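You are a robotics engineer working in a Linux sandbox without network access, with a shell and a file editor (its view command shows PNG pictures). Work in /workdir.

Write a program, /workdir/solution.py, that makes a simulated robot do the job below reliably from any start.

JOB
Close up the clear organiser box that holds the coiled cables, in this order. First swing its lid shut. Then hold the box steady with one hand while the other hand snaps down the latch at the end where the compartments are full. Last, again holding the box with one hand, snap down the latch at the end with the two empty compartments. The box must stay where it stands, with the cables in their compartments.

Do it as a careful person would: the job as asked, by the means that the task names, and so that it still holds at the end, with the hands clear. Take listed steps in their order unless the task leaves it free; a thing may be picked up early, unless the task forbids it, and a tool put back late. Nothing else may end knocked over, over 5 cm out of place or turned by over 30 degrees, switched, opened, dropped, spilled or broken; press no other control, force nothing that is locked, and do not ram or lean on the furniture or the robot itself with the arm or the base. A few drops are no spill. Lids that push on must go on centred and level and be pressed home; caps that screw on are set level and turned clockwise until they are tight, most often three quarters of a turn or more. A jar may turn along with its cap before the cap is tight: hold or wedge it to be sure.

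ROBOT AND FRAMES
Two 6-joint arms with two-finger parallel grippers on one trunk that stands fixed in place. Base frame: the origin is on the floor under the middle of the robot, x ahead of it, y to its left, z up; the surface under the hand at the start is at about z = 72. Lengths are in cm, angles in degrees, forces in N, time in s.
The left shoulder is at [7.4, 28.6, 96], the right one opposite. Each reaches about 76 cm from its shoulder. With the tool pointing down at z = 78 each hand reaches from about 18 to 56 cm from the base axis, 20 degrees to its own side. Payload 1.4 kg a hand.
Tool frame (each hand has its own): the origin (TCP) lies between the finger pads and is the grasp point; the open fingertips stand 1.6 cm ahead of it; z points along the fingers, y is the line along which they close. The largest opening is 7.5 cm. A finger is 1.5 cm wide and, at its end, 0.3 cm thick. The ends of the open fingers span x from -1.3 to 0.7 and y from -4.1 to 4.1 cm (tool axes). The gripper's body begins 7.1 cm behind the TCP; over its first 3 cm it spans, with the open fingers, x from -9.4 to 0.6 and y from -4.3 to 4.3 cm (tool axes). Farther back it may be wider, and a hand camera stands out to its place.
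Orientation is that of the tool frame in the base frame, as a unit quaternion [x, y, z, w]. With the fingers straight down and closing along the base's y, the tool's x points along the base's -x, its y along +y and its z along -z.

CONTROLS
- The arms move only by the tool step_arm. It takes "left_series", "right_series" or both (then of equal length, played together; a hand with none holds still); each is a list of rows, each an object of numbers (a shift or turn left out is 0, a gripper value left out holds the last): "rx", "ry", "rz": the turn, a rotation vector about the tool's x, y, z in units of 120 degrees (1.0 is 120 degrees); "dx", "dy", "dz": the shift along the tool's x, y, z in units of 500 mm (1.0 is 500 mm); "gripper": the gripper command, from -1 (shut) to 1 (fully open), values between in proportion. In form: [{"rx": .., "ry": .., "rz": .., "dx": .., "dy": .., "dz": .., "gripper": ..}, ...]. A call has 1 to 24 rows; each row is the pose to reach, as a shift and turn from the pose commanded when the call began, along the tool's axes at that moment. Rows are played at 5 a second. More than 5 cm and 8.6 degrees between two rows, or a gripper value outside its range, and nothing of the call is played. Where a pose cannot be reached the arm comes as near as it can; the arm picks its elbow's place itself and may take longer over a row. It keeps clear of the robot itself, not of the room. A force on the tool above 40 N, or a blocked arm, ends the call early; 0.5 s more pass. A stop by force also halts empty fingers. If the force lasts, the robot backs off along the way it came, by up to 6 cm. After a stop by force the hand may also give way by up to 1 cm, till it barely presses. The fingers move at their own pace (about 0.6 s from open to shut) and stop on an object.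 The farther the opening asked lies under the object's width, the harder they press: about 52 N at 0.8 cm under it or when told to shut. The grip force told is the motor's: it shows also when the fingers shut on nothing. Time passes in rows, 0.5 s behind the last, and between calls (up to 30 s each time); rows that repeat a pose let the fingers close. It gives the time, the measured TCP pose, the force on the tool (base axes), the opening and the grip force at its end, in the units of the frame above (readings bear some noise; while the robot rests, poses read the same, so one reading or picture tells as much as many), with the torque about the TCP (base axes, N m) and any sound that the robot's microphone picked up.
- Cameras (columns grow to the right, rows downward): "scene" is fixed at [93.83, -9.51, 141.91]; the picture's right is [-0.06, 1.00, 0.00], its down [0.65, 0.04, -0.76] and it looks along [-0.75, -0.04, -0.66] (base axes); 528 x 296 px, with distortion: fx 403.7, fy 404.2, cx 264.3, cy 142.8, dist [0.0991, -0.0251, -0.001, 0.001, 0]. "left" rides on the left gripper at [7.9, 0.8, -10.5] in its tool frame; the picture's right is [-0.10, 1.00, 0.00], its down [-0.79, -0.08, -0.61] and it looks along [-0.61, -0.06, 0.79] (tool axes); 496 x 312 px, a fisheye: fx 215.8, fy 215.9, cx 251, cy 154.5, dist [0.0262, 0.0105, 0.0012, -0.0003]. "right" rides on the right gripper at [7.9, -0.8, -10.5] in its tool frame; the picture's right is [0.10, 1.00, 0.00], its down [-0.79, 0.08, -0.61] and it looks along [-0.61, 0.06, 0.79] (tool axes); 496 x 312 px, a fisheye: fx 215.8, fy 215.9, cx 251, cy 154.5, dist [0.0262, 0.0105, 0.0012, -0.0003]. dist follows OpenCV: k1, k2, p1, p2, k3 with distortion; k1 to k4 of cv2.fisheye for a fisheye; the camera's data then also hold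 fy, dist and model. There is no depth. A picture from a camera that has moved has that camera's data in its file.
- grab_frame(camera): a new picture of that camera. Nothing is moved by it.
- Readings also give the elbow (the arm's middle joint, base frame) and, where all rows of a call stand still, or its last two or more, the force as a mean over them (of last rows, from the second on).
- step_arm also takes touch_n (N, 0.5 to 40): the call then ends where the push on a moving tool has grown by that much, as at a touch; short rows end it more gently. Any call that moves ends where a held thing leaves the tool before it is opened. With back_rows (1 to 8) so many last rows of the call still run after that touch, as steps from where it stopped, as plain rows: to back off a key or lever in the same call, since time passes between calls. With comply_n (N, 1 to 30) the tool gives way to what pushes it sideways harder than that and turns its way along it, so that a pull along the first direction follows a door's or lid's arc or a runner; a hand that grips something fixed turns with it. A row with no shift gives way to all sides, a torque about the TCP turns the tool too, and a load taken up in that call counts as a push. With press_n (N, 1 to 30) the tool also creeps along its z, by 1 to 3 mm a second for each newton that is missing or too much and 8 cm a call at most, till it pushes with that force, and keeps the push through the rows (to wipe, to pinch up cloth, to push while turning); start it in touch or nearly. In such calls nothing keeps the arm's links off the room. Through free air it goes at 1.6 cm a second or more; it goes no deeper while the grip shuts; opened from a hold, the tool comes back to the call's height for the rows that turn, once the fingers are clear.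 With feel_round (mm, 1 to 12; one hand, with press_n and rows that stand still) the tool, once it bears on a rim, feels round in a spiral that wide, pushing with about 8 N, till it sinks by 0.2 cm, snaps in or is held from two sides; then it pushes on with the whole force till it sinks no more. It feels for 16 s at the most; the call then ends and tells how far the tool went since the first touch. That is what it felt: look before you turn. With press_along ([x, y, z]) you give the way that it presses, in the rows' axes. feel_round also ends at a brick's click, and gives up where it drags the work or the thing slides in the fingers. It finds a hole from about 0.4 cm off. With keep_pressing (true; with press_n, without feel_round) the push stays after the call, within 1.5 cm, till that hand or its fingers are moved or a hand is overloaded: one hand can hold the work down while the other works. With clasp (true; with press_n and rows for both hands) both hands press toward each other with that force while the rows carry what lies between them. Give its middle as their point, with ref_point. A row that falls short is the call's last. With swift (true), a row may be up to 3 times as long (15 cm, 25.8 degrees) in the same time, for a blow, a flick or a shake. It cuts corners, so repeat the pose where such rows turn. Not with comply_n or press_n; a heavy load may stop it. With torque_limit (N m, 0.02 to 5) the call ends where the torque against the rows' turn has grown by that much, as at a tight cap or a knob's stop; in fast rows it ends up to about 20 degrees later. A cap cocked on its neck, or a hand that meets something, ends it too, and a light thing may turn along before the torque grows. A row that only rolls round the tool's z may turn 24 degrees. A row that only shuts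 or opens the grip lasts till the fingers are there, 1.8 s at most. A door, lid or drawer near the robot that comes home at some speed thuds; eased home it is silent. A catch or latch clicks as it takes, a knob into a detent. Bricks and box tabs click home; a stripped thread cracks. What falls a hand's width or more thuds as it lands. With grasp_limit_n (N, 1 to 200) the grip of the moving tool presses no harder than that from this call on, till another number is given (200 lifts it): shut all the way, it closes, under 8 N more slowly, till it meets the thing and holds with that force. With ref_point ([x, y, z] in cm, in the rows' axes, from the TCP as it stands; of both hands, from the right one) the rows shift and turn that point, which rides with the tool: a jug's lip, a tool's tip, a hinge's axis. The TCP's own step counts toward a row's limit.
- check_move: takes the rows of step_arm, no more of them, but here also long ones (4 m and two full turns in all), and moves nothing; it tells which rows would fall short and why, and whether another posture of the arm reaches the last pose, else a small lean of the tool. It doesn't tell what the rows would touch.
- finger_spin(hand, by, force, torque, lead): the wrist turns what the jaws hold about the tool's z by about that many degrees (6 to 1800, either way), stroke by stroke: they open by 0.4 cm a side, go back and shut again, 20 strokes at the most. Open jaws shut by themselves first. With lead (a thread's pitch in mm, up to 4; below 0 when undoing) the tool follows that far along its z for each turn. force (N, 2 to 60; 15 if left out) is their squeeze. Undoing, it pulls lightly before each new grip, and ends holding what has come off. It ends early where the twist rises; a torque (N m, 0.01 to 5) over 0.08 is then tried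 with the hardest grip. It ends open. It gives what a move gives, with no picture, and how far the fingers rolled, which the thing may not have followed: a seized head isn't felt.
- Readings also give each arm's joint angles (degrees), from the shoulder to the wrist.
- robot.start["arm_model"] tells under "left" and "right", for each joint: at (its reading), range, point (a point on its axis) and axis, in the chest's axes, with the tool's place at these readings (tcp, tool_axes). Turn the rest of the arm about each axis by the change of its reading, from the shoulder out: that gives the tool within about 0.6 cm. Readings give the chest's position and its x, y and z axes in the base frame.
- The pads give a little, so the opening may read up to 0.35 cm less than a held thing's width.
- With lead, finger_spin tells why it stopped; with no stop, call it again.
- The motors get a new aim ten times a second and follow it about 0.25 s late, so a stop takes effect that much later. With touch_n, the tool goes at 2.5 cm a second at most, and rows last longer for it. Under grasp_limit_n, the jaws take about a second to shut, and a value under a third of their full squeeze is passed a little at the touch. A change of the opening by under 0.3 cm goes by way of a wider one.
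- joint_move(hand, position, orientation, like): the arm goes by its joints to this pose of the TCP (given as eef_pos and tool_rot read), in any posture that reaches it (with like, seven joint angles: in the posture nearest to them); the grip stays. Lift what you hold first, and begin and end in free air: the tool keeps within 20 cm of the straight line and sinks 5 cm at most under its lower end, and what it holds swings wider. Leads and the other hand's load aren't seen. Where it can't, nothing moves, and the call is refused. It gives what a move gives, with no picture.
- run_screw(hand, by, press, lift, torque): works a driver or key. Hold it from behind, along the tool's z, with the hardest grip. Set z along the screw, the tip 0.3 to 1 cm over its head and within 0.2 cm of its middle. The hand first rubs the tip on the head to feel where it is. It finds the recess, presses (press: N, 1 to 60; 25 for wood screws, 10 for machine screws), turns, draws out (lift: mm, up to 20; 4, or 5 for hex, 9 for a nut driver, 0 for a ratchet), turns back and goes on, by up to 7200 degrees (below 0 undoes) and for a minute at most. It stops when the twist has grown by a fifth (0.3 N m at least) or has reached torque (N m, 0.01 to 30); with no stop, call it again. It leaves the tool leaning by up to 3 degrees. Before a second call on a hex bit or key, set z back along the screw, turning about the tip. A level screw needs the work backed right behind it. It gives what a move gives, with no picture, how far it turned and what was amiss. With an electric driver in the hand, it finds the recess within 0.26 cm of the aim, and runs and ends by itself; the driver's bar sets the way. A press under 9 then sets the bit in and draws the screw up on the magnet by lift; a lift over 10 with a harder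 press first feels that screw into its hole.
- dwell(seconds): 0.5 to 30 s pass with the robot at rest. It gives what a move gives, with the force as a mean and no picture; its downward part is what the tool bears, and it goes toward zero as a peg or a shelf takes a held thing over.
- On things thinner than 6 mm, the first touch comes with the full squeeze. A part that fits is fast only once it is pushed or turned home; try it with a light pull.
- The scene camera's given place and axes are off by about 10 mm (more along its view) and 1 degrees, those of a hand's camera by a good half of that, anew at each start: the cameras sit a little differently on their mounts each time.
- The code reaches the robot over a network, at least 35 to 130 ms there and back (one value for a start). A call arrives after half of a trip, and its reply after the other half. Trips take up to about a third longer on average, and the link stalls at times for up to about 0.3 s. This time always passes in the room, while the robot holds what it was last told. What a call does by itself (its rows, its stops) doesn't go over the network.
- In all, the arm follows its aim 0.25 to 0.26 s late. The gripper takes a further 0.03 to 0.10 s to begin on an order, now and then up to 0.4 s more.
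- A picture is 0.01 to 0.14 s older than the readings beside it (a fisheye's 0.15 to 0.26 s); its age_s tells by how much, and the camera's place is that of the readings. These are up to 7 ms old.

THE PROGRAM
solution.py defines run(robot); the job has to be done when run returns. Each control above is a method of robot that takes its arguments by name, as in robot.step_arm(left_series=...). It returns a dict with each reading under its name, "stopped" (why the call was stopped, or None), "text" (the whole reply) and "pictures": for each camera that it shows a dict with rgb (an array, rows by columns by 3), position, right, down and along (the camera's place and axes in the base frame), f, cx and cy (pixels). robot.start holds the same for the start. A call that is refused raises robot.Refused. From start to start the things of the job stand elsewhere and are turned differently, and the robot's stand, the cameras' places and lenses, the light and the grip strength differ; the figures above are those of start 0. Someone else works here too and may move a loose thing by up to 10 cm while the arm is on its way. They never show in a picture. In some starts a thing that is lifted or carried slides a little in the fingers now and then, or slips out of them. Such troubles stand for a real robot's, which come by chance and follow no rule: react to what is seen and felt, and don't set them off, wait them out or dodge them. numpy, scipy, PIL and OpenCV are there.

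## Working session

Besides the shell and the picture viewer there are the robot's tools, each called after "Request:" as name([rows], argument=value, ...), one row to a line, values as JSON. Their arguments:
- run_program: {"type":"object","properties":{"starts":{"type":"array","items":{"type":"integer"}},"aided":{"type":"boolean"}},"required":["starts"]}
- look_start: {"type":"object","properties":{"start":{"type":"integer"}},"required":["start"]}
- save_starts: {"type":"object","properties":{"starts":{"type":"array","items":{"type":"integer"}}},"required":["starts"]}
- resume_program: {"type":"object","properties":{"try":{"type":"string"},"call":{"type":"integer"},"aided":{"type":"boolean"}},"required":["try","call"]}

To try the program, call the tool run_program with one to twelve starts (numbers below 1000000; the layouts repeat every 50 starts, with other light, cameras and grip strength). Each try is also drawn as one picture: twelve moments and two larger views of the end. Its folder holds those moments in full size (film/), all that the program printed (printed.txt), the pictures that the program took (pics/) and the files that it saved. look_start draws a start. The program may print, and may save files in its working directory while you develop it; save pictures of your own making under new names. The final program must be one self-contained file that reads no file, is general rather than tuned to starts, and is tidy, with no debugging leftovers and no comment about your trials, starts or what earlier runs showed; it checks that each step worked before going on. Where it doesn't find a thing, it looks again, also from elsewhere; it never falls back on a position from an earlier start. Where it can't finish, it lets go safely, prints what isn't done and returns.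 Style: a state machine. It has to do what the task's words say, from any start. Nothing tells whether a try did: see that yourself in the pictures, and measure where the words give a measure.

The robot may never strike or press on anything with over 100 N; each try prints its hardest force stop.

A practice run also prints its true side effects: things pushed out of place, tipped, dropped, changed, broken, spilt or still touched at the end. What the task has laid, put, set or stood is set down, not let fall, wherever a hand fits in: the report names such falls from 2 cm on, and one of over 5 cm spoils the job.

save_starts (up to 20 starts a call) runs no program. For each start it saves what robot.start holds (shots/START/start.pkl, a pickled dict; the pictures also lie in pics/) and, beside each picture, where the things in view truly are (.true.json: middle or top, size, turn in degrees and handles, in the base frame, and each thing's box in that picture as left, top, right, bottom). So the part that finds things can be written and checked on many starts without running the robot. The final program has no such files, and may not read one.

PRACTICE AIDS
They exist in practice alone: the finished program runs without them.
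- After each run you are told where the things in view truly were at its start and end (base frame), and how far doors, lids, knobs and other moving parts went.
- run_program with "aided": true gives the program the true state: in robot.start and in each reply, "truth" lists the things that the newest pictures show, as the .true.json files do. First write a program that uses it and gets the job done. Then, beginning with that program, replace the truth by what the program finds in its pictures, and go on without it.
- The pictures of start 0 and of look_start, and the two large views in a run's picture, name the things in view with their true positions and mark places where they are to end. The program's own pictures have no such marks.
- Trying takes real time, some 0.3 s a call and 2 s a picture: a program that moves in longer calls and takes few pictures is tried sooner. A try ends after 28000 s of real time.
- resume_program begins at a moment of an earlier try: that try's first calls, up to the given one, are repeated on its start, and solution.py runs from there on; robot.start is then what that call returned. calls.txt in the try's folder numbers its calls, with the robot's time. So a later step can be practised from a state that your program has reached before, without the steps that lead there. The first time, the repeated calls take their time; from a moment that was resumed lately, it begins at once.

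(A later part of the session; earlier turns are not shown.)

```bash
cd /workdir && cat src/e_plan.py src/f_job.py
```

```text
# ---------------------------------------------------------------------------- postures

def postures(arm, box, spots, bearings, tilts, rolls):
    """Tool rotations with which the fingertip reaches all these spots of the box.

    The hand works at the first spot and looks from the last. Gives the rotations, their tilts,
    the joint angles at the first spot, and costs for a strained arm, a poor view or a
    rotation that has been tried before.
    """
    tips = apply(box, spots)
    bearing, tilt, roll = grid(bearings, tilts, rolls)
    rotation = tool_rotation(bearing, tilt, roll)
    joints, reached = arm.solve(rotation, tips[:, None], arm.seed(tips[0]))
    slack = np.degrees(np.minimum(joints - arm.limits[0], arm.limits[1] - joints)).min((0, 2))
    elbow = np.degrees(joints[..., 2])
    centres, radii = arm.balls(joints[0])
    lowest = (centres[:, 2:, 2] - radii[2:]).min(-1)
    floor = min(tips[0, 2], BENCH_Z + LID_TOP) + 1.0
    usable = reached.all(0) & (slack > 7) & (elbow.min(0) > LEAST_BEND) & (lowest > floor)

    cameras = np.linalg.inv(box) @ frame(rotation, tips[-1] - rotation @ TIP) @ arm.mount
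    outline = np.transpose(grid(np.linspace(-1, 1, 3) * HALF[0], np.linspace(-1, 1, 5) * HALF[1], [RIM]))
    hidden = 1 - arm.eye.sample(arm.eye.free, apply(np.linalg.inv(cameras), outline)).mean(-1)
    steepness = cameras[:, 2, 3] / np.linalg.norm(cameras[:, :3, 3], axis=1)
    cost = (np.abs(np.degrees(joints[0, :, 4]) - 90) / 60 + 5 * hidden
            + 3 * np.maximum(0, 0.85 - steepness)
            + np.maximum(0, np.abs(elbow - 103).max(0) - 43) / 10)
    for tried in arm.tried:
        cost += np.exp(-((rotation - tried) ** 2).sum((1, 2)) / 0.2)
    return rotation[usable], tilt[usable], joints[0, usable], cost[usable]


def plan_hook(arms, box, edge):
    """Chooses the hand, its rotation and the part of the lid's top edge to pull on."""
    options = []
    for arm in arms:
        for across in (0.0, 8.2 * arm.sign):
            spot = edge + [0, across, 0]
            bearings = arm.bearing(apply(box, spot)) + np.array([-15, 0, 15])
            rotations, tilts, joints, cost = postures(
                arm, box, spot + [*HOOK_STROKE[[1, 0, 2]], HOOK_LOOKOUT], bearings,
                np.arange(15, 71, 5), arm.sign * np.arange(0, 91, 15))
            centres, radii = arm.balls(joints)
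            from_hinge = (centres - apply(box, HINGE)) @ box[:3, :3]
            room = (np.hypot(from_hinge[..., 0], from_hinge[..., 2]) - radii)[:, 2:].min(-1)
            cost = cost + np.abs(tilts - 30) / 20 + 0.25 * abs(across) + np.maximum(0, 15 - room) / 2
            options += [(c, arm, rotation, spot) for c, rotation in zip(cost, rotations)]
    if not options:
        raise Setback("the top of the lid is out of reach")
    return min(options, key=lambda option: option[0])[1:]


def snapping_postures(arm, box, end):
    """The best postures in which the fingertip's flat meets the flap: rotations, joints, costs."""
    rotations, tilts, joints, cost = postures(
        arm, box, np.multiply([LATCH_TOUCH, LATCH_LOOKOUT], [1, end, 1]),
        heading(box) + np.arange(-50, 51, 10), np.arange(20, 61, 5),
        np.outer([1, -1], np.arange(45, 121, 15)).ravel())
    in_box = box[:3, :3].T @ rotations
    edges = FINGER_EDGES @ np.swapaxes(in_box, 1, 2)
    tip_leads = (edges[..., 0].max(-1) < 0.0) & (edges[..., 2].min(-1) > 0.35)
    flatness = np.abs(in_box[:, 0, 1]) / np.linalg.norm(in_box[:, :2, 1], axis=1)
    cost = cost + np.abs(tilts - 30) / 20 + 3 * (1 - flatness)
    best = [i for i in np.argsort(cost) if tip_leads[i]][:150]
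    return rotations[best], joints[best], cost[best]


def holding_postures(arm, box, end):
    """Ways to press on the lid: spot, rotation, the balls round the arm, and cost.

    A hold that is out of line with the push lets the box turn, so it counts for less.
    """
    for x, y in zip(*grid([-3.0, -0.5, 2.0, 4.0], [LATCH_PIVOT[1], 3.0, 0.0])):
        hold = np.array([x, y * end, LID_TOP])
        bearings = arm.bearing(apply(box, hold)) - arm.sign * np.arange(-15, 46, 15)
        for rotation, _, joints, cost in zip(*postures(
                arm, box, [hold, hold + APPROACH * UP], bearings, np.arange(5, 61, 5),
                arm.sign * np.array([0, 35, 70, 100]))):
            force = arm.hold_force(joints, box)
            grip = force / np.hypot(1, (LATCH_PIVOT[1] - y) / 6)
            loaded = joints + arm.deflection(joints, -force * (UP + BRACE * box[:3, 0]))
            balls = arm.balls(np.array([joints, loaded]))[0].reshape(-1, 3)
            yield hold, rotation, balls, cost / 2 + 3 * (9 / grip) ** 2


def plan_latch(arms, box, end):
    """Shares out snapping and holding between the hands so that they keep apart."""
    options = []
    for snapper, holder in (arms, arms[::-1]):
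        rotations, joints, costs = snapping_postures(snapper, box, end)
        if not len(costs):
            continue
        centres, radii = snapper.balls(joints)
        for hold, rotation, balls, strain in holding_postures(holder, box, end):
            apart = cdist(centres.reshape(-1, 3), balls).reshape(len(costs), len(radii), -1)
            gap = (apart - radii[:, None] - np.tile(radii, 2)).min((1, 2))
            total = np.where(gap > 1.5, costs + strain + np.maximum(0, 5 - gap) / 2, np.inf)
            options.append((total.min(), snapper, rotations[total.argmin()], rotation, hold))
    best = min(options, key=lambda option: option[0], default=[np.inf])
    if best[0] == np.inf:
        raise Setback("the two hands do not fit at the latch")
    return best[1:]


def plan_check(arm, box, end):
    """Chooses a rotation and a spot from which the hand's camera looks down the latch's wall."""
    latch, options = LATCH_PIVOT * [1, end, 1], []
    for spot in np.transpose(grid([-6.0, -3.0, 0.0, 3.0], [2.0 * end, 6.0 * end], [CHECK_HEIGHT])):
        rotations, tilts, _, cost = postures(
            arm, box, [spot], heading(box) + np.arange(-60, 61, 15), np.arange(10, 61, 10),
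            np.outer([1, -1], np.arange(45, 136, 15)).ravel())
        if not len(cost):
            continue
        cameras = frame(rotations, apply(box, spot) - rotations @ TIP) @ arm.mount
        off_wall = np.abs(apply(np.linalg.inv(box), cameras[:, :3, 3])[:, 0] - CHECK_PLANE)
        round_flap = latch + np.transpose(grid([-3.0, 0.0, 2.0], [-3.0, 0.0, 3.0], [0.0]))
        in_view = arm.eye.sample(arm.eye.free, apply(np.linalg.inv(cameras) @ box, round_flap))
        cost = cost + off_wall / 2 + 10 * (1 - in_view.mean(-1))
        options += [(c, rotation, spot) for c, rotation in zip(cost, rotations)]
    if not options:
        raise Setback("the hand cannot get above the latch to look at it")
    return min(options, key=lambda option: option[0])[1:]


# ----------------------------------------------------------------------------- the job

class Job:
    """The state machine. Each state does one step, checks it and gives the next state."""

    def __init__(self, robot):
        self.robot = robot
        self.arms = left, right = Arm(robot, "left"), Arm(robot, "right")
        left.partner, right.partner = right, left
        self.box, self.lid, self.fullness, self.ends = None, None, 0.0, None
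        self.flaps = {1: FLAP_OPEN, -1: FLAP_OPEN}
        self.snapper = self.holder = self.hold = self.rest = self.awaited_clicks = None
        self.seen_close = False
        self.setbacks, self.strokes, self.looks = 0, 0, []

    def run(self):
        state = self.prepare
        while state and self.setbacks < MAX_SETBACKS:
            state = self.attempt(state)
        for _ in range(3):
            if self.attempt(self.stand_back) is None:
                break
        self.report()

    def attempt(self, state):
        try:
            return state()
        except (Setback, self.robot.Refused) as trouble:
            print(f"Setback: {trouble}")
            self.setbacks += 1
            return self.prepare

    def report(self):
        steps = ["shut the lid", "snap the latch at the full end", "snap the latch at the empty end"]
        done = 0 if self.lid != SHUT else 1 if self.ends is None else 3 - len(self.ends)
        print("Not done: " + ", ".join(steps[done:]) if steps[done:] else "The box is closed up.")

    def stand_back(self):
        """Lets go, the pushing hand first, and parks both hands. Each setback brings a new view."""
        for arm in sorted(self.arms, key=lambda arm: arm is self.holder):
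            arm.withdraw()
        for arm in self.arms:
            arm.park(LOOKOUTS[self.setbacks % len(LOOKOUTS)])

    def begin_step(self):
        self.looks = []
        for arm in self.arms:
            arm.tried, arm.clicks = [], 0

    def at_latch(self, spot):
        return spot * [1, self.ends[0], 1]

    def plan_is_off(self, arm):
        """Takes over the box's place from a hand's close look; tells if that needs a new plan."""
        shift = (arm.box - self.box)[:3, 3] * [1, 1, 0]
        off = np.linalg.norm(shift) > 2.0 and not self.seen_close
        self.box, self.seen_close = frame(position=shift) @ self.box, True
        if off:
            arm.tried.pop()
            self.stand_back()
        return off

    def prepare(self):
        for arm in self.arms:
            if arm.eye is None:
                arm.calibrate()
            arm.skew = np.eye(3)
        return self.survey

    def survey(self):
        """Finds the box and the state of its lid in all three cameras."""
        self.stand_back()
        views = [arm.view() for arm in self.arms]
        views.append(View(self.robot.grab_frame(camera="scene")["pictures"]["scene"]))
        sightings, lid = search_bench(views)
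        qualities = np.array([sighting.quality for sighting in sightings]).clip(0)
        if qualities.max() < 1.4 * GOOD_FIT:
            raise Setback("the box is not in sight")
        places = [[*sighting.pose[:2, 3], heading(sighting.pose)] for sighting in sightings]
        x, y, turned = np.average(places, 0, qualities ** 4 * [1, 1, 4])
        self.box, self.seen_close = frame(about("z", turned), [x, y, BENCH_Z]), False
        self.fullness += sum(sighting.fullness() for sighting in sightings)
        if self.ends is None:
            self.lid = lid
        if self.lid == FLAT:
            raise Setback("the lid lies flat on the bench, where no finger gets behind it")
        return self.shut_lid if self.lid == UPRIGHT else self.approach_latch

    def shut_lid(self):
        """Draws a fingertip over the lid's top edge from behind; the next survey checks it."""
        if self.strokes == MAX_STROKES:
            return None
        edge = apply(lid_frame(UPRIGHT), LID_EDGE)
        arm, rotation, spot = plan_hook(self.arms, self.box, edge)
        sighting = arm.come_near(self.box, rotation, spot + HOOK_LOOKOUT, UPRIGHT, self.flaps)
        if self.plan_is_off(arm):
            return self.shut_lid
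        self.strokes += 1
        if sighting.shows_lid(UPRIGHT) < LID_SEEN / 2:
            self.lid = SHUT
            self.stand_back()
            return self.approach_latch
        spot = spot + apply(lid_frame(sighting.lid), LID_EDGE) - edge
        arm.way_out = [HOOK_LOOKOUT[2] * UP]
        arm.place(spot + HOOK_STROKE[0], 2.0, 1.0)
        for offset in HOOK_STROKE[1:] - 0.7 * (self.strokes - 1) * UP:
            arm.glide(apply(arm.box, spot + offset), 0.6)
        self.begin_step()
        return self.survey

    def approach_latch(self):
        """Brings one hand over the latch, and the other hand over the shut lid."""
        ends = self.ends or ([1, -1] if self.fullness > 0 else [-1, 1])
        self.snapper, snapping, holding, self.hold = plan_latch(self.arms, self.box, ends[0])
        self.holder = self.snapper.partner
        lookout = LATCH_LOOKOUT * [1, ends[0], 1]
        sighting = self.snapper.come_near(self.box, snapping, lookout, SHUT, self.flaps)
        if self.ends is None and sighting.shows_lid(UPRIGHT) > LID_SEEN:
            self.lid = UPRIGHT
            self.stand_back()
            return self.shut_lid
        self.ends = ends
        if self.plan_is_off(self.snapper):
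            return self.approach_latch
        self.holder.come_near(self.box, holding, self.hold + APPROACH * UP, SHUT, self.flaps)
        return self.hold_box

    def hold_box(self):
        """Sets the holding hand's fingertips on the lid and presses the box to the bench."""
        holder = self.holder
        holder.way_out = [APPROACH * UP]
        holder.place(self.hold + 1.5 * UP, tolerance=0.3)
        force = holder.hold_force(holder.joints, holder.box)
        holder.ease(holder.loaded(holder.tip, -0.6 * force * UP))
        if holder.spot()[2] < LID_TOP - 1.0:
            raise Setback("the holding hand has missed the lid")
        self.rest = holder.tip
        holder.ease(holder.loaded(self.rest, -force * UP))
        if holder.exerted()[2] > -0.6 * force:
            raise Setback("the holding hand does not bear on the lid")
        return self.fold_flap

    def fold_flap(self):
        """Strokes the latch's flap down until it hangs before the box's wall."""
        snapper = self.snapper
        snapper.way_out = [-2.0 * snapper.box[:3, 0], 7.0 * UP]
        for _ in range(2):
            snapper.locate(SHUT, self.flaps, NEXT_LOOK)
            snapper.place(self.at_latch(LATCH_HOVER))
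        self.flaps.pop(self.ends[0], None)
        self.awaited_clicks = max(2, snapper.clicks + 1)
        snapper.place(self.at_latch(LATCH_BELOW), 0.6, 0.3)
        return self.snap_flap

    def snap_flap(self):
        """Pushes the flap ever harder while the holder braces. It clicks at a notch, then home."""
        snapper, holder = self.snapper, self.holder
        tip, inward = apply(snapper.box, self.at_latch(LATCH_TOUCH)), self.box[:3, 0]
        way = inward - np.tan(np.radians(PUSH_DIP)) * UP
        down, unbraced = holder.hold_force(holder.joints, self.box), holder.aim
        for force in np.arange(1.0, PUSH_FORCE):
            if snapper.clicks >= self.awaited_clicks or snapper.spot()[0] > PUSH_LIMIT:
                break
            brace = min(BRACE * down, 0.7 * force) * inward
            snapper.ease(snapper.loaded(tip, force * way), holder.loaded(self.rest, -down * UP - brace))
        snapper.ease(snapper.joints, unbraced)
        return self.check_latch

    def check_latch(self):
        """Lets go and looks along the wall. Sound and sight must agree, or one outlast repeats."""
        snapper, end = self.snapper, self.ends[0]
        snapper.withdraw()
        self.holder.withdraw()
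        self.holder.park(LOOKOUTS[0])
        rotation, spot = plan_check(snapper, snapper.box, end)
        bulge = snapper.come_near(snapper.box, rotation, spot, SHUT, self.flaps).bulge(end)
        self.plan_is_off(snapper)
        snapper.park(LOOKOUTS[0])
        self.looks.append(bulge < FLUSH_BULGE)
        heard = snapper.clicks >= 2
        if not (self.looks[-1] and (heard or sum(self.looks) > 1) or heard and len(self.looks) > 2):
            raise Setback(f"the latch is not surely snapped; it stands out {bulge:.1f} cm")
        self.flaps[self.ends.pop(0)] = 0.0
        self.begin_step()
        return self.approach_latch if self.ends else None


def run(robot):
    Job(robot).run()
```

```bash
cd /workdir && cat src/d_see.py src/x_dev.py; cat vlib.py show.py plan_test.py
```

```text
class Edges:
    """Samples along straight edges. Each edge is (start, end, ways into the faces it bounds)."""

    def __init__(self, edges, spacing, weight=1.0):
        points, tangents, fins = [], [], []
        for start, end, *ways in edges:
            along = np.subtract(end, start, dtype=float)
            count = max(1, round(np.linalg.norm(along) / spacing))
            points += [start + along * (i + 0.5) / count for i in range(count)]
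            tangents += [along / np.linalg.norm(along)] * count
            fins += [[*ways, np.zeros(3)][:2]] * count
        self.weight, self.points, tangents = weight * spacing, np.array(points), np.array(tangents)
        self.pairs = np.float32([*self.points, *(self.points + 0.1 * tangents)])
        self.normals = np.cross(fins, tangents[:, None]).reshape(-1, 3)
        self.levels = (self.normals * np.repeat(self.points, 2, axis=0)).sum(-1)


def ring(half, z, wall, plate):
    """The edges of a level rectangle that bounds walls (1 above it, -1 below) and a plate."""
    x, y = half
    edges = []
    for side in (-1, 1):
        edges.append(([side * x, CORNER - y, z], [side * x, y - CORNER, z],
                      wall * UP, [-side * plate, 0, 0]))
        edges.append(([CORNER - x, side * y, z], [x - CORNER, side * y, z],
                      wall * UP, [0, -side * plate, 0]))
    return edges


def body_edges():
    x, y = FOOT
    edges = ring(FOOT, FLOOR, 1, 1) + ring(HALF, RIM, -1, 0)
    for z, way in ((FLOOR, UP), (RIM, -UP)):
        edges += [([-x, v, z], [x, v, z], way) for v in (-DIVIDER, DIVIDER)]
        edges += [([0, -y, z], [0, y, z], way)]
    return edges


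def lid_edges():
    return ring(HALF, LID_TOP, -1, 1) + ring(HALF, RIM, 1, 0)


def flap_edges():
    """A latch's flap with its window, hanging straight down from its pivot."""
    edges = []
    for half, top, bottom, way in ((FLAP_WIDTH / 2, -0.2, -FLAP_LENGTH, 1), (*WINDOW, -1)):
        edges += [([0, v, top], [0, v, bottom], [0, -v * way, 0]) for v in (-half, half)]
        edges += [([0, -half, bottom], [0, half, bottom], way * UP)]
    return edges + [([0, -half, top], [0, half, top], UP)]


def finger_edges(opening):
    """The outline of the fingers as the hand's own camera sees it, in the tool frame."""
    edges = []
    for side in (-1, 1):
        def corner(x, y, z):
            return [x, side * (y + opening / 2), z]
        tip, kink = corner(0.55, 0.25, 1.6), corner(0.55, 0.75, -1.2)
        edges += [(corner(0.55, 0, 1.6), tip, -UP), (tip, kink, [0, -side, 0]),
                  (kink, corner(0.55, 2.18, -4.5), [0, -side, 0]),
                  (corner(-0.95, 0, 1.05), corner(-3.6, 0, -3.0), [1, 0, 0])]
    return edges


BODY, LID, FLAP = Edges(body_edges(), 1.0), Edges(lid_edges(), 1.0), Edges(flap_edges(), 0.2, 2.0)
ROUGH_BODY, ROUGH_LID = Edges(body_edges(), 3.3), Edges(lid_edges(), 3.3)
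FREE_RIM = Edges([edge for edge in lid_edges() if edge[0][0] < HALF[0]], 1.0)


def lid_frame(angle):
    return pivot(about("y", angle), HINGE)


def flap_frame(end, angle):
    return frame(about("y", angle), LATCH_PIVOT * [1, end, 1])


class View:
    """One picture, prepared for matching edges that are greyer on their inner side."""

    def __init__(self, picture, camera=None, free=None):
        self.picture = picture
        self.camera = camera_pose(picture) if camera is None else camera
        red, green, blue = np.log(np.float32(picture["rgb"]) + 6).transpose(2, 0, 1)
        self.greyness, self.brightness = green + blue - 2 * red, green
        self.free = np.ones(green.shape, bool) if free is None else free
        self.slopes = {}

    def sample(self, image, points):
        """An image's values at points (n, m, 3) given in the camera's axes; 0 outside it."""
        pixels = np.float32(project(self.picture, points))
        return cv2.remap(np.float32(image), pixels, None, cv2.INTER_LINEAR)

    def slope(self, blur, light):
        """Gradients of greyness plus a share of brightness, cut off softly at length 1."""
        if (blur, light) not in self.slopes:
            free = np.float32(self.free)
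            smooth, weight = (cv2.GaussianBlur(image, (0, 0), blur) for image in
                              ((self.greyness + light * self.brightness) * free, free))
            slope = np.dstack(np.gradient(smooth / (weight + 1e-6))[::-1]) * np.hypot(blur, 1.0)
            slope /= np.hypot(np.linalg.norm(slope, axis=-1, keepdims=True), 0.03 * (1 + abs(light)))
            self.slopes[blur, light] = np.float32(np.dstack([slope, free]) * free[..., None])
        return self.slopes[blur, light]

    def support(self, edges, poses, blur, light):
        """For poses (n, 4, 4) in the camera's axes: the edge length borne out, and that in view.

        Each clear face makes the picture paler, so an edge counts once for each face that
        begins at it, with the sign of the side on which that face appears.
        """
        pairs = project(self.picture, np.float32(apply(poses, edges.pairs)))
        pixels, ahead = np.split(pairs, 2, axis=1)
        slope = cv2.remap(self.slope(blur, light), pixels.copy(), None, cv2.INTER_LINEAR)
        dx, dy = np.moveaxis(ahead - pixels, -1, 0)
        across = (slope[..., 0] * dy - slope[..., 1] * dx) / (np.hypot(dx, dy) + 1e-6)
        eye = -np.einsum("nij,ni->nj", poses[:, :3, :3], poses[:, :3, 3])
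        faces = np.sign(edges.levels - eye @ edges.normals.T)
        layers = (faces[:, 0::2] + faces[:, 1::2]) * edges.weight
        return np.sum([layers * across * np.abs(across), np.abs(layers) * slope[..., 2]], -1)


def optimise(score, spread, stages, caution):
    """Differential evolution of offsets round zero. A stage is (size, rounds, *score's settings)."""
    members = RANDOM.normal(size=(stages[0][0], len(spread)))
    for size, rounds, *settings in stages:
        def merit(offsets):
            return score(offsets * spread, *settings)[0] - caution * (offsets ** 2).sum(-1)

        members, merits = members[:size], merit(members[:size])
        for _ in range(rounds):
            leaders = members[RANDOM.choice(np.argsort(-merits)[:size // 8], size)]
            trials = members + RANDOM.uniform(0.3, 0.9, (size, 1)) * (
                leaders - members + RANDOM.permutation(members) - RANDOM.permutation(members))
            gains = merit(trials) - merits
            members[gains > 0], merits = trials[gains > 0], merits + np.maximum(gains, 0)
        members = members[np.argsort(-merits)]
    found, in_view = score(members[:1] * spread, *settings)[:, 0]
    return members[0] * spread, found, in_view


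def nudged(pose, centre, offsets):
    """The pose turned about a centre and shifted by each row of offsets (degrees, cm)."""
    turned = pivot(turn(np.radians(offsets[..., :3])), centre)
    return frame(position=offsets[..., 3:6]) @ turned @ pose


def find_mount(pictures, nominal, opening):
    """The hand camera's pose in the tool frame, from where the open fingers appear."""
    fingers, views = Edges(finger_edges(opening), 0.2), [View(picture) for picture in pictures]

    def score(offsets, blur):
        tools = np.linalg.inv(nominal) @ nudged(np.eye(4), np.zeros(3), offsets)
        return sum(view.support(fingers, tools, blur, -3.0) for view in views)

    stages = [(400, 2, 4.0), (100, 10, 2.0), (60, 30, 1.0)]
    offsets, _, _ = optimise(score, np.repeat([0.5, 0.45], 3), stages, 0.1 * len(views))
    return np.linalg.inv(nudged(np.eye(4), np.zeros(3), offsets)) @ nominal


def clear_of_fingers(picture, mount):
    """The pixels of a hand camera that show neither its shut fingers nor the lens's rim."""
    half = np.array([[0.55, 0.45, 1.9], [0.55, 0.95, -1.2], [0.55, 2.4, -4.5], [0.55, 2.7, -6.0],
                     [0.55, 4.6, -6.0], [0.55, 4.6, -9.0], [2.0, 3.0, -11.0]])
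    outline = project(picture, apply(np.linalg.inv(mount), [*half, *half[::-1] * [1, -1, 1]]))
    mask = np.zeros(picture["rgb"].shape[:2], np.uint8)
    cv2.circle(mask, (round(picture["cx"]), round(picture["cy"])), 238, 1, -1)
    cv2.fillPoly(mask, [np.int32(outline.round())], 0)
    return mask > 0


class Sighting:
    """The box fitted to one view, starting from a guess of its pose in the base frame."""

    WIDE = [(4000, 0, 8.0, 0.0), (600, 6, 8.0, 0.0), (400, 10, 4.0, 0.3)]
    FINE = [(300, 20, 2.0, 0.5), (100, 35, 1.0, 0.5)]

    def __init__(self, view, guess, centre, spread, lid, flaps):
        self.view, self.flaps = view, flaps
        to_camera = np.linalg.inv(view.camera)

        def score(offsets, blur, light):
            poses = to_camera @ nudged(guess, centre, offsets)
            return self.support(poses, lid + offsets[:, 6], blur, light)

        lean, turned, across, up = spread
        spread = np.array([lean, lean, turned, across, across, up, 3.0 if lid > 20 else 0.2])
        stages = self.WIDE + self.FINE if across > 0.5 else self.FINE
        offsets, self.found, in_view = optimise(score, spread, stages, 2.0)
        self.pose, self.lid = nudged(guess, centre, offsets), lid + offsets[6]
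        self.seen, self.quality = to_camera @ self.pose, self.found / max(in_view, 150.0)

    def support(self, poses, lid, blur, light):
        lids = poses @ lid_frame(lid)
        if blur > 2:
            parts = [(ROUGH_BODY, poses), (ROUGH_LID, lids)]
        else:
            parts = [(BODY, poses), (LID, lids)]
            parts += [(FLAP, lids @ flap_frame(*flap)) for flap in self.flaps.items()]
        return sum(self.view.support(*part, blur, light) for part in parts)

    def shows_lid(self, state):
        """How well the picture bears out the lid's free edges at about that angle."""
        lids = self.seen @ lid_frame(state + np.arange(-8.0, 9.0))
        found, in_view = self.view.support(FREE_RIM, lids, 1.0, 0.5)
        return (found / np.maximum(in_view, 40.0)).max()

    def bulge(self, end):
        """How far a latch stands out from the outline of its wall (cm), seen along that wall."""
        x, y = np.arange(-9.0, -5.2, 0.05), np.arange(-2.0, 9.0, 0.1)
        points = np.transpose(grid(x, y * end, [LATCH_PIVOT[2] - FLAP_LENGTH]))
        strip = self.view.sample(self.view.greyness, apply(self.seen, points).reshape(len(x), len(y), 3))
        outline = x[np.diff(cv2.GaussianBlur(strip, (0, 0), 2.5), axis=0).argmax(0)]
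        beside = (y < 1.5) | (y > 7.5)
        wall = np.polyval(theilslopes(outline[beside], y[beside])[:2], y)
        return median_filter(wall - outline, 9)[~beside].max()

    def fullness(self):
        """A vote for the end whose compartments show more fine pattern; the left one is above 0."""
        fine, coarse = (cv2.GaussianBlur(self.view.brightness, (0, 0), blur) for blur in (0.8, 2.0))
        x, y = grid(np.r_[-4.9:-1.4:0.5, 1.4:4.9:0.5], np.r_[5:8.6:0.5])
        points = np.array([apply(self.seen, np.c_[x, y * end, np.ones_like(x)]) for end in (1, -1)])
        free = self.view.sample(self.view.free, points)
        pattern = (self.view.sample(np.abs(fine - coarse), points) * free).sum(-1) + 1e-6
        left, right = pattern / (free.sum(-1) + 1e-6)
        return np.log(left / right) * free.mean(-1).min() * self.quality ** 2


def best_sighting(view, guess, centre, spreads, lid, flaps):
    """The best of several fits. Lines embossed beside the rim can hold a fit, so it is also slid."""
    def merit(fit):
        moved = apply(guess @ np.linalg.inv(fit.pose), centre) - centre
        return fit.found - 1.5 * np.linalg.norm(moved[:2])

    fits = [Sighting(view, guess, centre, spread, lid, flaps) for spread in spreads]
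    best = max(fits, key=merit).pose
    fits += [Sighting(view, best @ frame(position=[0, slide, 0]), centre, FINE_SPREAD, lid, flaps)
             for slide in (-1.8, 0.0, 1.8)]
    return max(fits, key=merit)


def search_bench(views):
    """Tries the box all over the bench. Gives each view's sighting of it, and the lid's state."""
    axes = np.arange(27.0, 82.0, 1.5), np.arange(-33.0, 34.0, 1.5), np.arange(-75.0, 76.0, 7.5)
    x, y, turned = grid(*axes)
    boxes = frame(about("z", turned), np.c_[x, y, np.full_like(x, BENCH_Z)])
    parts = [(ROUGH_BODY, np.eye(4))] + [(ROUGH_LID, lid_frame(lid)) for lid in LID_STATES]
    scores = []
    for view in views:
        batches = np.array_split(np.linalg.inv(view.camera) @ boxes, 40)
        body, *lids = (
            np.concatenate([view.support(edges, poses @ part, 3.0, 0.0)[0] for poses in batches])
            for edges, part in parts)
        scores.append(np.maximum(0, body + np.max(lids, 0)).reshape([len(axis) for axis in axes]))
    votes = sum(maximum_filter(score, (5, 5, 3)) ** 3 for score in scores).ravel()
    best = (votes + 0.01 * sum(scores).ravel() ** 3).argmax()
    near = (np.hypot(x - x[best], y - y[best]) < 5) & (np.abs(turned - turned[best]) < 10)
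    guesses = [boxes[np.where(near, score.ravel(), -1).argmax()] for score in scores]
    sightings = {lid: [Sighting(view, guess, guess[:3, 3], SURVEY_SPREAD, lid, {})
                       for view, guess in zip(views, guesses)] for lid in LID_STATES}
    shown = {lid: max(one.shows_lid(lid) for one in sightings[lid]) for lid in (UPRIGHT, FLAT)}
    lid = UPRIGHT if shown[UPRIGHT] > LID_SEEN else FLAT if shown[FLAT] > 1.5 * LID_SEEN else SHUT
    return sightings[lid], lid


# ---- development logging (not part of the final program)
import pickle,time
np.set_printoptions(precision=2,suppress=True,linewidth=200)
DRY=False
class Dev:
    def __init__(s,robot):
        s.robot=robot;s.start=robot.start;s.Refused=robot.Refused;s.truth={};s.n=0;s.p0={};s.upd(robot.start);s.t=0;s.b0=s.tb();s.lines=[];s.state=''
    def upd(s,rep):
        for t in rep.get('truth') or []: s.truth[t['name']]=t
    def log(s,*a):
        open('log.txt','a').write(' '.join(str(x) for x in a)+'\n')
    def __getattr__(s,control):
        real=getattr(s.robot,control)
        def f(**k):
            rep=real(**k);s.upd(rep);s.rep=rep
            if control!='grab_frame':
                s.t=rep['t']
                ex=[l[:150] for l in rep['text'].split('\n') if not l.startswith(('left_','right_','chest','t:','right joints','left joints','stop'))]
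                if (ex and control!='dwell') or rep['stopped']: s.log('     ',control,rep['t'],rep['stopped'],ex)
            else:
                A=s.job.arms;cam=k['camera']
                pickle.dump(dict(pic=rep['pictures'][cam],truth=dict(s.truth),cam=cam,tag=s.state,pose={a.side:a.pose for a in A},joints={a.side:a.joints for a in A},opening={a.side:a.opening for a in A},mount={a.side:a.mount for a in A},box={a.side:a.box for a in A},skew={a.side:a.skew for a in A},lid=s.job.lid,flaps=dict(s.job.flaps)),open(f'snap_{s.n:03d}_{cam}_{s.state}.pkl','wb'));s.n+=1
            return rep
        return f
    def tb(s):
        b=s.truth.get('clear organiser box')
        return frame(about('z',b['yaw']+90.),[*b['centre'][:2],72])@frame(position=[.24,0,0]) if b else np.eye(4)
    def tr(s):
        b=s.tb();return f"{[s.truth.get(k,{}).get('now') for k in('organiser box lid','left organiser box latch','right organiser box latch')]} d{apply(np.linalg.inv(s.b0),b[:3,3])[:2]} {heading(b)-heading(s.b0):.0f} p{s.plugs()}"
    def plugs(s):
        o=[]
        for k in('back left coiled white cable','back middle coiled white cable','front left coiled white cable'):
            t=s.truth.get(k+' small plug')
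            if t:o.append('%.0f'%((t['yaw']-s.p0.setdefault(k,t['yaw'])+180)%360-180))
        return ','.join(o)
def run(robot):
    global search_bench,best_sighting
    D=Dev(robot);J=D.job=Job(D)
    def wrap(name):
        real=getattr(J,name)
        def f():
            D.state=name
            try: return real()
            except Exception as e: D.log('!!',e);raise
            finally: D.log('==',name,D.t,D.tr(),*([J.box[:2,3],heading(J.box).round(1),'true',D.tb()[:2,3],heading(D.tb()).round(),'lid',J.lid,'full %.2f'%J.fullness] if name=='survey' and J.box is not None else [J.flaps,J.snapper.clicks] if name=='check_latch' else [J.snapper.spot()] if name=='fold_flap' else [J.hold,J.holder.spot(),J.holder.exerted()@J.box[:3,:3]] if name=='hold_box' else []))
        setattr(J,name,f)
    for n in('prepare','survey','shut_lid','approach_latch','hold_box','fold_flap','snap_flap','check_latch'):wrap(n)
    ol=Arm.locate
    def locate(a,*x):
        old=a.box;S=ol(a,*x);R=a.rotation
        D.log('   see',D.n-1,a.side,'q %.2f'%S.quality,'lid %.0f u%.2f'%(S.lid,S.shows_lid(UPRIGHT)),'chg',apply(np.linalg.inv(old),a.box[:3,3]),'vs true',apply(np.linalg.inv(D.tb()),a.box[:3,3]),'skew',np.degrees(rotation_vector(a.skew)).round(1),'tilt %.0f'%np.degrees(np.arccos(-R[2,2])),'e%.0f'%np.degrees(a.joints[2]))
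        return S
    Arm.locate=locate
    obs=best_sighting
    def best_sighting(v,g,*x):
        S=obs(v,g,*x)
        if S.quality<=GOOD_FIT or np.linalg.norm(apply(g@np.linalg.inv(S.pose),x[0])-x[0])>7:D.log('   poor',D.n-1,'%.2f'%S.quality,(S.pose-g)[:3,3])
        return S
    osb=search_bench
    def search_bench(v):
        S,lid=osb(v);D.log('   survey',*['%s %.0f q%.2f u%.2f fl%.2f f%.2f |'%(s.pose[:2,3].round(1),heading(s.pose),s.quality,s.shows_lid(UPRIGHT),s.shows_lid(FLAT),s.fullness()) for s in S]);return S,lid
    op=Arm.ease
    def ease(a,*g):
        op(a,*g);R=J.box[:3,:3]
        D.log('     press',a.side,D.tr(),a.spot(),a.exerted()@R,*(['hold',J.holder.spot(),J.holder.exerted()@R] if len(g)>1 else []))
    Arm.ease=ease
    ofa=Sighting.bulge
    def fa(S,end):
        r=ofa(S,end);D.log('   BULGE %.2f'%r,'cam',np.linalg.inv(S.seen)[:3,3],D.tr());return r
    Sighting.bulge=fa
    if DRY:
        osn=J.snap_flap;done=set()
        def sn():
            if J.ends[0] in done:return osn()
            done.add(J.ends[0]);return J.check_latch
        J.snap_flap=sn
    J.run();D.log('END',D.t,D.tr())
import pickle,json,sys,time,types,glob
for f in('a_base','c_cam','d_see'): exec(open(f'/workdir/src/{f}.py').read())
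from mont import mont
np.set_printoptions(precision=2,suppress=True,linewidth=200)
def truebox(s):
    T={}
    for c in ['scene','left','right']:
        for t in json.load(open(f'shots/{s}/pics/000_{c}.true.json'))['things']: T.setdefault(t['name'],t)
    return tbox(T),T['organiser box lid']['now']
def tbox(T):
    b=T['clear organiser box'];return frame(about('z',b['yaw']+90.),[*b['centre'][:2],72])@frame(position=[.24,0,0])
def draw(view,parts,scale=3,crop=True,half=None):
    im=view.picture['rgb'][:,:,::-1].astype(float);pts=np.concatenate([project(view.picture,apply(p,e.points)) for e,p in parts])
    c=np.clip((pts.min(0)+pts.max(0))/2,0,[495,311]).astype(int);h=half or 80
    im=cv2.copyMakeBorder(im,h,h,h,h,0)[c[1]:c[1]+2*h,c[0]:c[0]+2*h]
    im=(255*np.clip(im/np.percentile(im,99.5),0,1)**.9).astype(np.uint8);im=cv2.resize(im,None,fx=scale,fy=scale,interpolation=cv2.INTER_CUBIC)
    for k,(e,p) in enumerate(parts):
        for q in project(view.picture,apply(p,e.points)):
            cv2.circle(im,tuple(np.round(((q-c+h+.5)*scale-.5)*4).astype(int).tolist()),4,[(0,0,255),(0,200,0),(255,0,0),(255,0,255)][k%4],-1,cv2.LINE_AA,2)
    return im
def snaps(pat):
    for f in sorted(glob.glob(pat)):
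        d=pickle.load(open(f,'rb'))
        if 'pose' in d: d['name']=f.split('/')[1][-7:]+f.split('snap')[1][:-4];yield d
def ang(d,k):return d['truth'].get(k,{}).get('now',88.)
def mounts(run):
    M={}
    for d in snaps(run+'/snap_*open.pkl'):
        m=find_mount([d['pic']],np.linalg.inv(d['pose'][d['cam']])@camera_pose(d['pic']),7.5);M[d['cam']]=m,clear_of_fingers(d['pic'],m)
    return M
def mkview(d,M):
    if d['cam']=='scene':return View(d['pic'])
    m,free=M[d['cam']];return View(d['pic'],d['pose'][d['cam']]@m,free)
def drawS(S,scale=2,half=100):
    P=np.linalg.inv(S.view.camera)@S.pose;L=P@lid_frame(S.lid)
    return draw(S.view,[(BODY,P),(LID,L)]+[(FLAP,L@flap_frame(e,a)) for e,a in S.flaps.items()],scale,half=half)
def dview(d):
    c=d['cam']
    if c=='scene':return View(d['pic'])
    return View(d['pic'],d['pose'][c]@d['mount'][c],clear_of_fingers(d['pic'],d['mount'][c]))
def dguess(d):
    c=d['cam'];tip=apply(d['pose'][c],TIP);return pivot(d['skew'][c],tip)@d['box'][c],tip
def dflaps(d):return {1:ang(d,'left organiser box latch'),-1:ang(d,'right organiser box latch')}
def snap(run,i):return next(snaps(f'runs/{run}/snap_{i:03d}*.pkl'))
import sys,glob,pickle
from mont import *
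run=sys.argv[1];sel=sys.argv[2].split(',') if len(sys.argv)>2 and sys.argv[2]!='all' else None
cols=int(sys.argv[3]) if len(sys.argv)>3 else 3;sc=float(sys.argv[4]) if len(sys.argv)>4 else 1
fs=sorted(glob.glob(f'runs/{run}/snap_*.pkl',recursive=True))
if sel: fs=[f for f in fs if str(int(f.split('snap_')[1][:3])) in sel]
ims=[(255*(pickle.load(open(f,'rb'))['pic']['rgb'][:,:,::-1]/255.)**.75).astype(np.uint8) for f in fs]
cv2.imwrite('v/a.png',mont(ims,cols,sc,[f.split('/')[1][:3]+' '+f.split('snap_')[1][:-4] for f in fs]))
from vlib import *
for f in('b_arm','e_plan'): exec(open(f'src/{f}.py').read())
import multiprocessing as mp
np.set_printoptions(precision=1)
def desc(a,R,box,spot):
    z=R[:,2];b=np.degrees(np.arctan2(z[1],z[0]));t=np.degrees(np.arccos(-z[2]));r=np.degrees(rotation_vector(tool_rotation(b,t,0.).T@R)[2])
    j=a.solve(R,apply(box,spot),a.seed(apply(box,spot)))[0]
    return f'{a.side[0].upper()} b{b-heading(box):.0f} t{t:.0f} r{r:.0f} e{np.degrees(j[2]):.0f}',j
def one(s,shift=(0,0,0)):
    if ',' in s: x,y,h=map(float,s.split(','));box=frame(about('z',h),[x,y,72]);s0=0
    else: box,_=truebox(s);s0=s
    st=pickle.load(open(f'shots/{s0}/start.pkl','rb'));R=types.SimpleNamespace(start=st)
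    L,Rr=Arm(R,'left'),Arm(R,'right');t0=time.time()
    for a in(L,Rr):p=st['pictures'][a.side];a.eye=View(p,free=clear_of_fingers(p,a.mount))
    o=f'{s} {box[0,3]:.0f},{box[1,3]:.0f},{heading(box):.0f} '
    try:a,r,spot=plan_hook([L,Rr],box,apply(lid_frame(UPRIGHT),LID_EDGE));o+=f'{desc(a,r,box,spot+HOOK_STROKE[0])[0]} v{spot[1]:.0f}'
    except Setback as e:o+=str(e)
    for e in(1,-1):
        try:
            sn,r1,r2,hold=plan_latch([L,Rr],box,e);ho=L if sn is Rr else Rr
            d1,j1=desc(sn,r1,box,LATCH_TOUCH*[1,e,1]);d2,j2=desc(ho,r2,box,hold)
            c1,ra=sn.balls(j1);c2,_=ho.balls(j2);gap=(cdist(c1,c2)-ra-ra[:,None]).min()
            F=ho.hold_force(j2,box)
            o+=f' | {d1} / {d2} ({hold[0]:.0f},{hold[1]*e:.0f}) F{F:.0f} g{F/np.hypot(1,(5.55-hold[1]*e)/6):.0f} gap{gap:.0f}'
            r,sp=plan_check(sn,box,e);c=apply(np.linalg.inv(box)@frame(r,apply(box,sp)-r@TIP)@sn.mount,np.zeros(3));o+=f' c{c[0]:.1f}'
        except Setback as e_:o+=' | '+str(e_)
    return o+' %.0fs'%(time.time()-t0)
if __name__=='__main__':
    with mp.Pool(2) as p:
        for r in p.imap(one,sys.argv[1:]):print(r)
```

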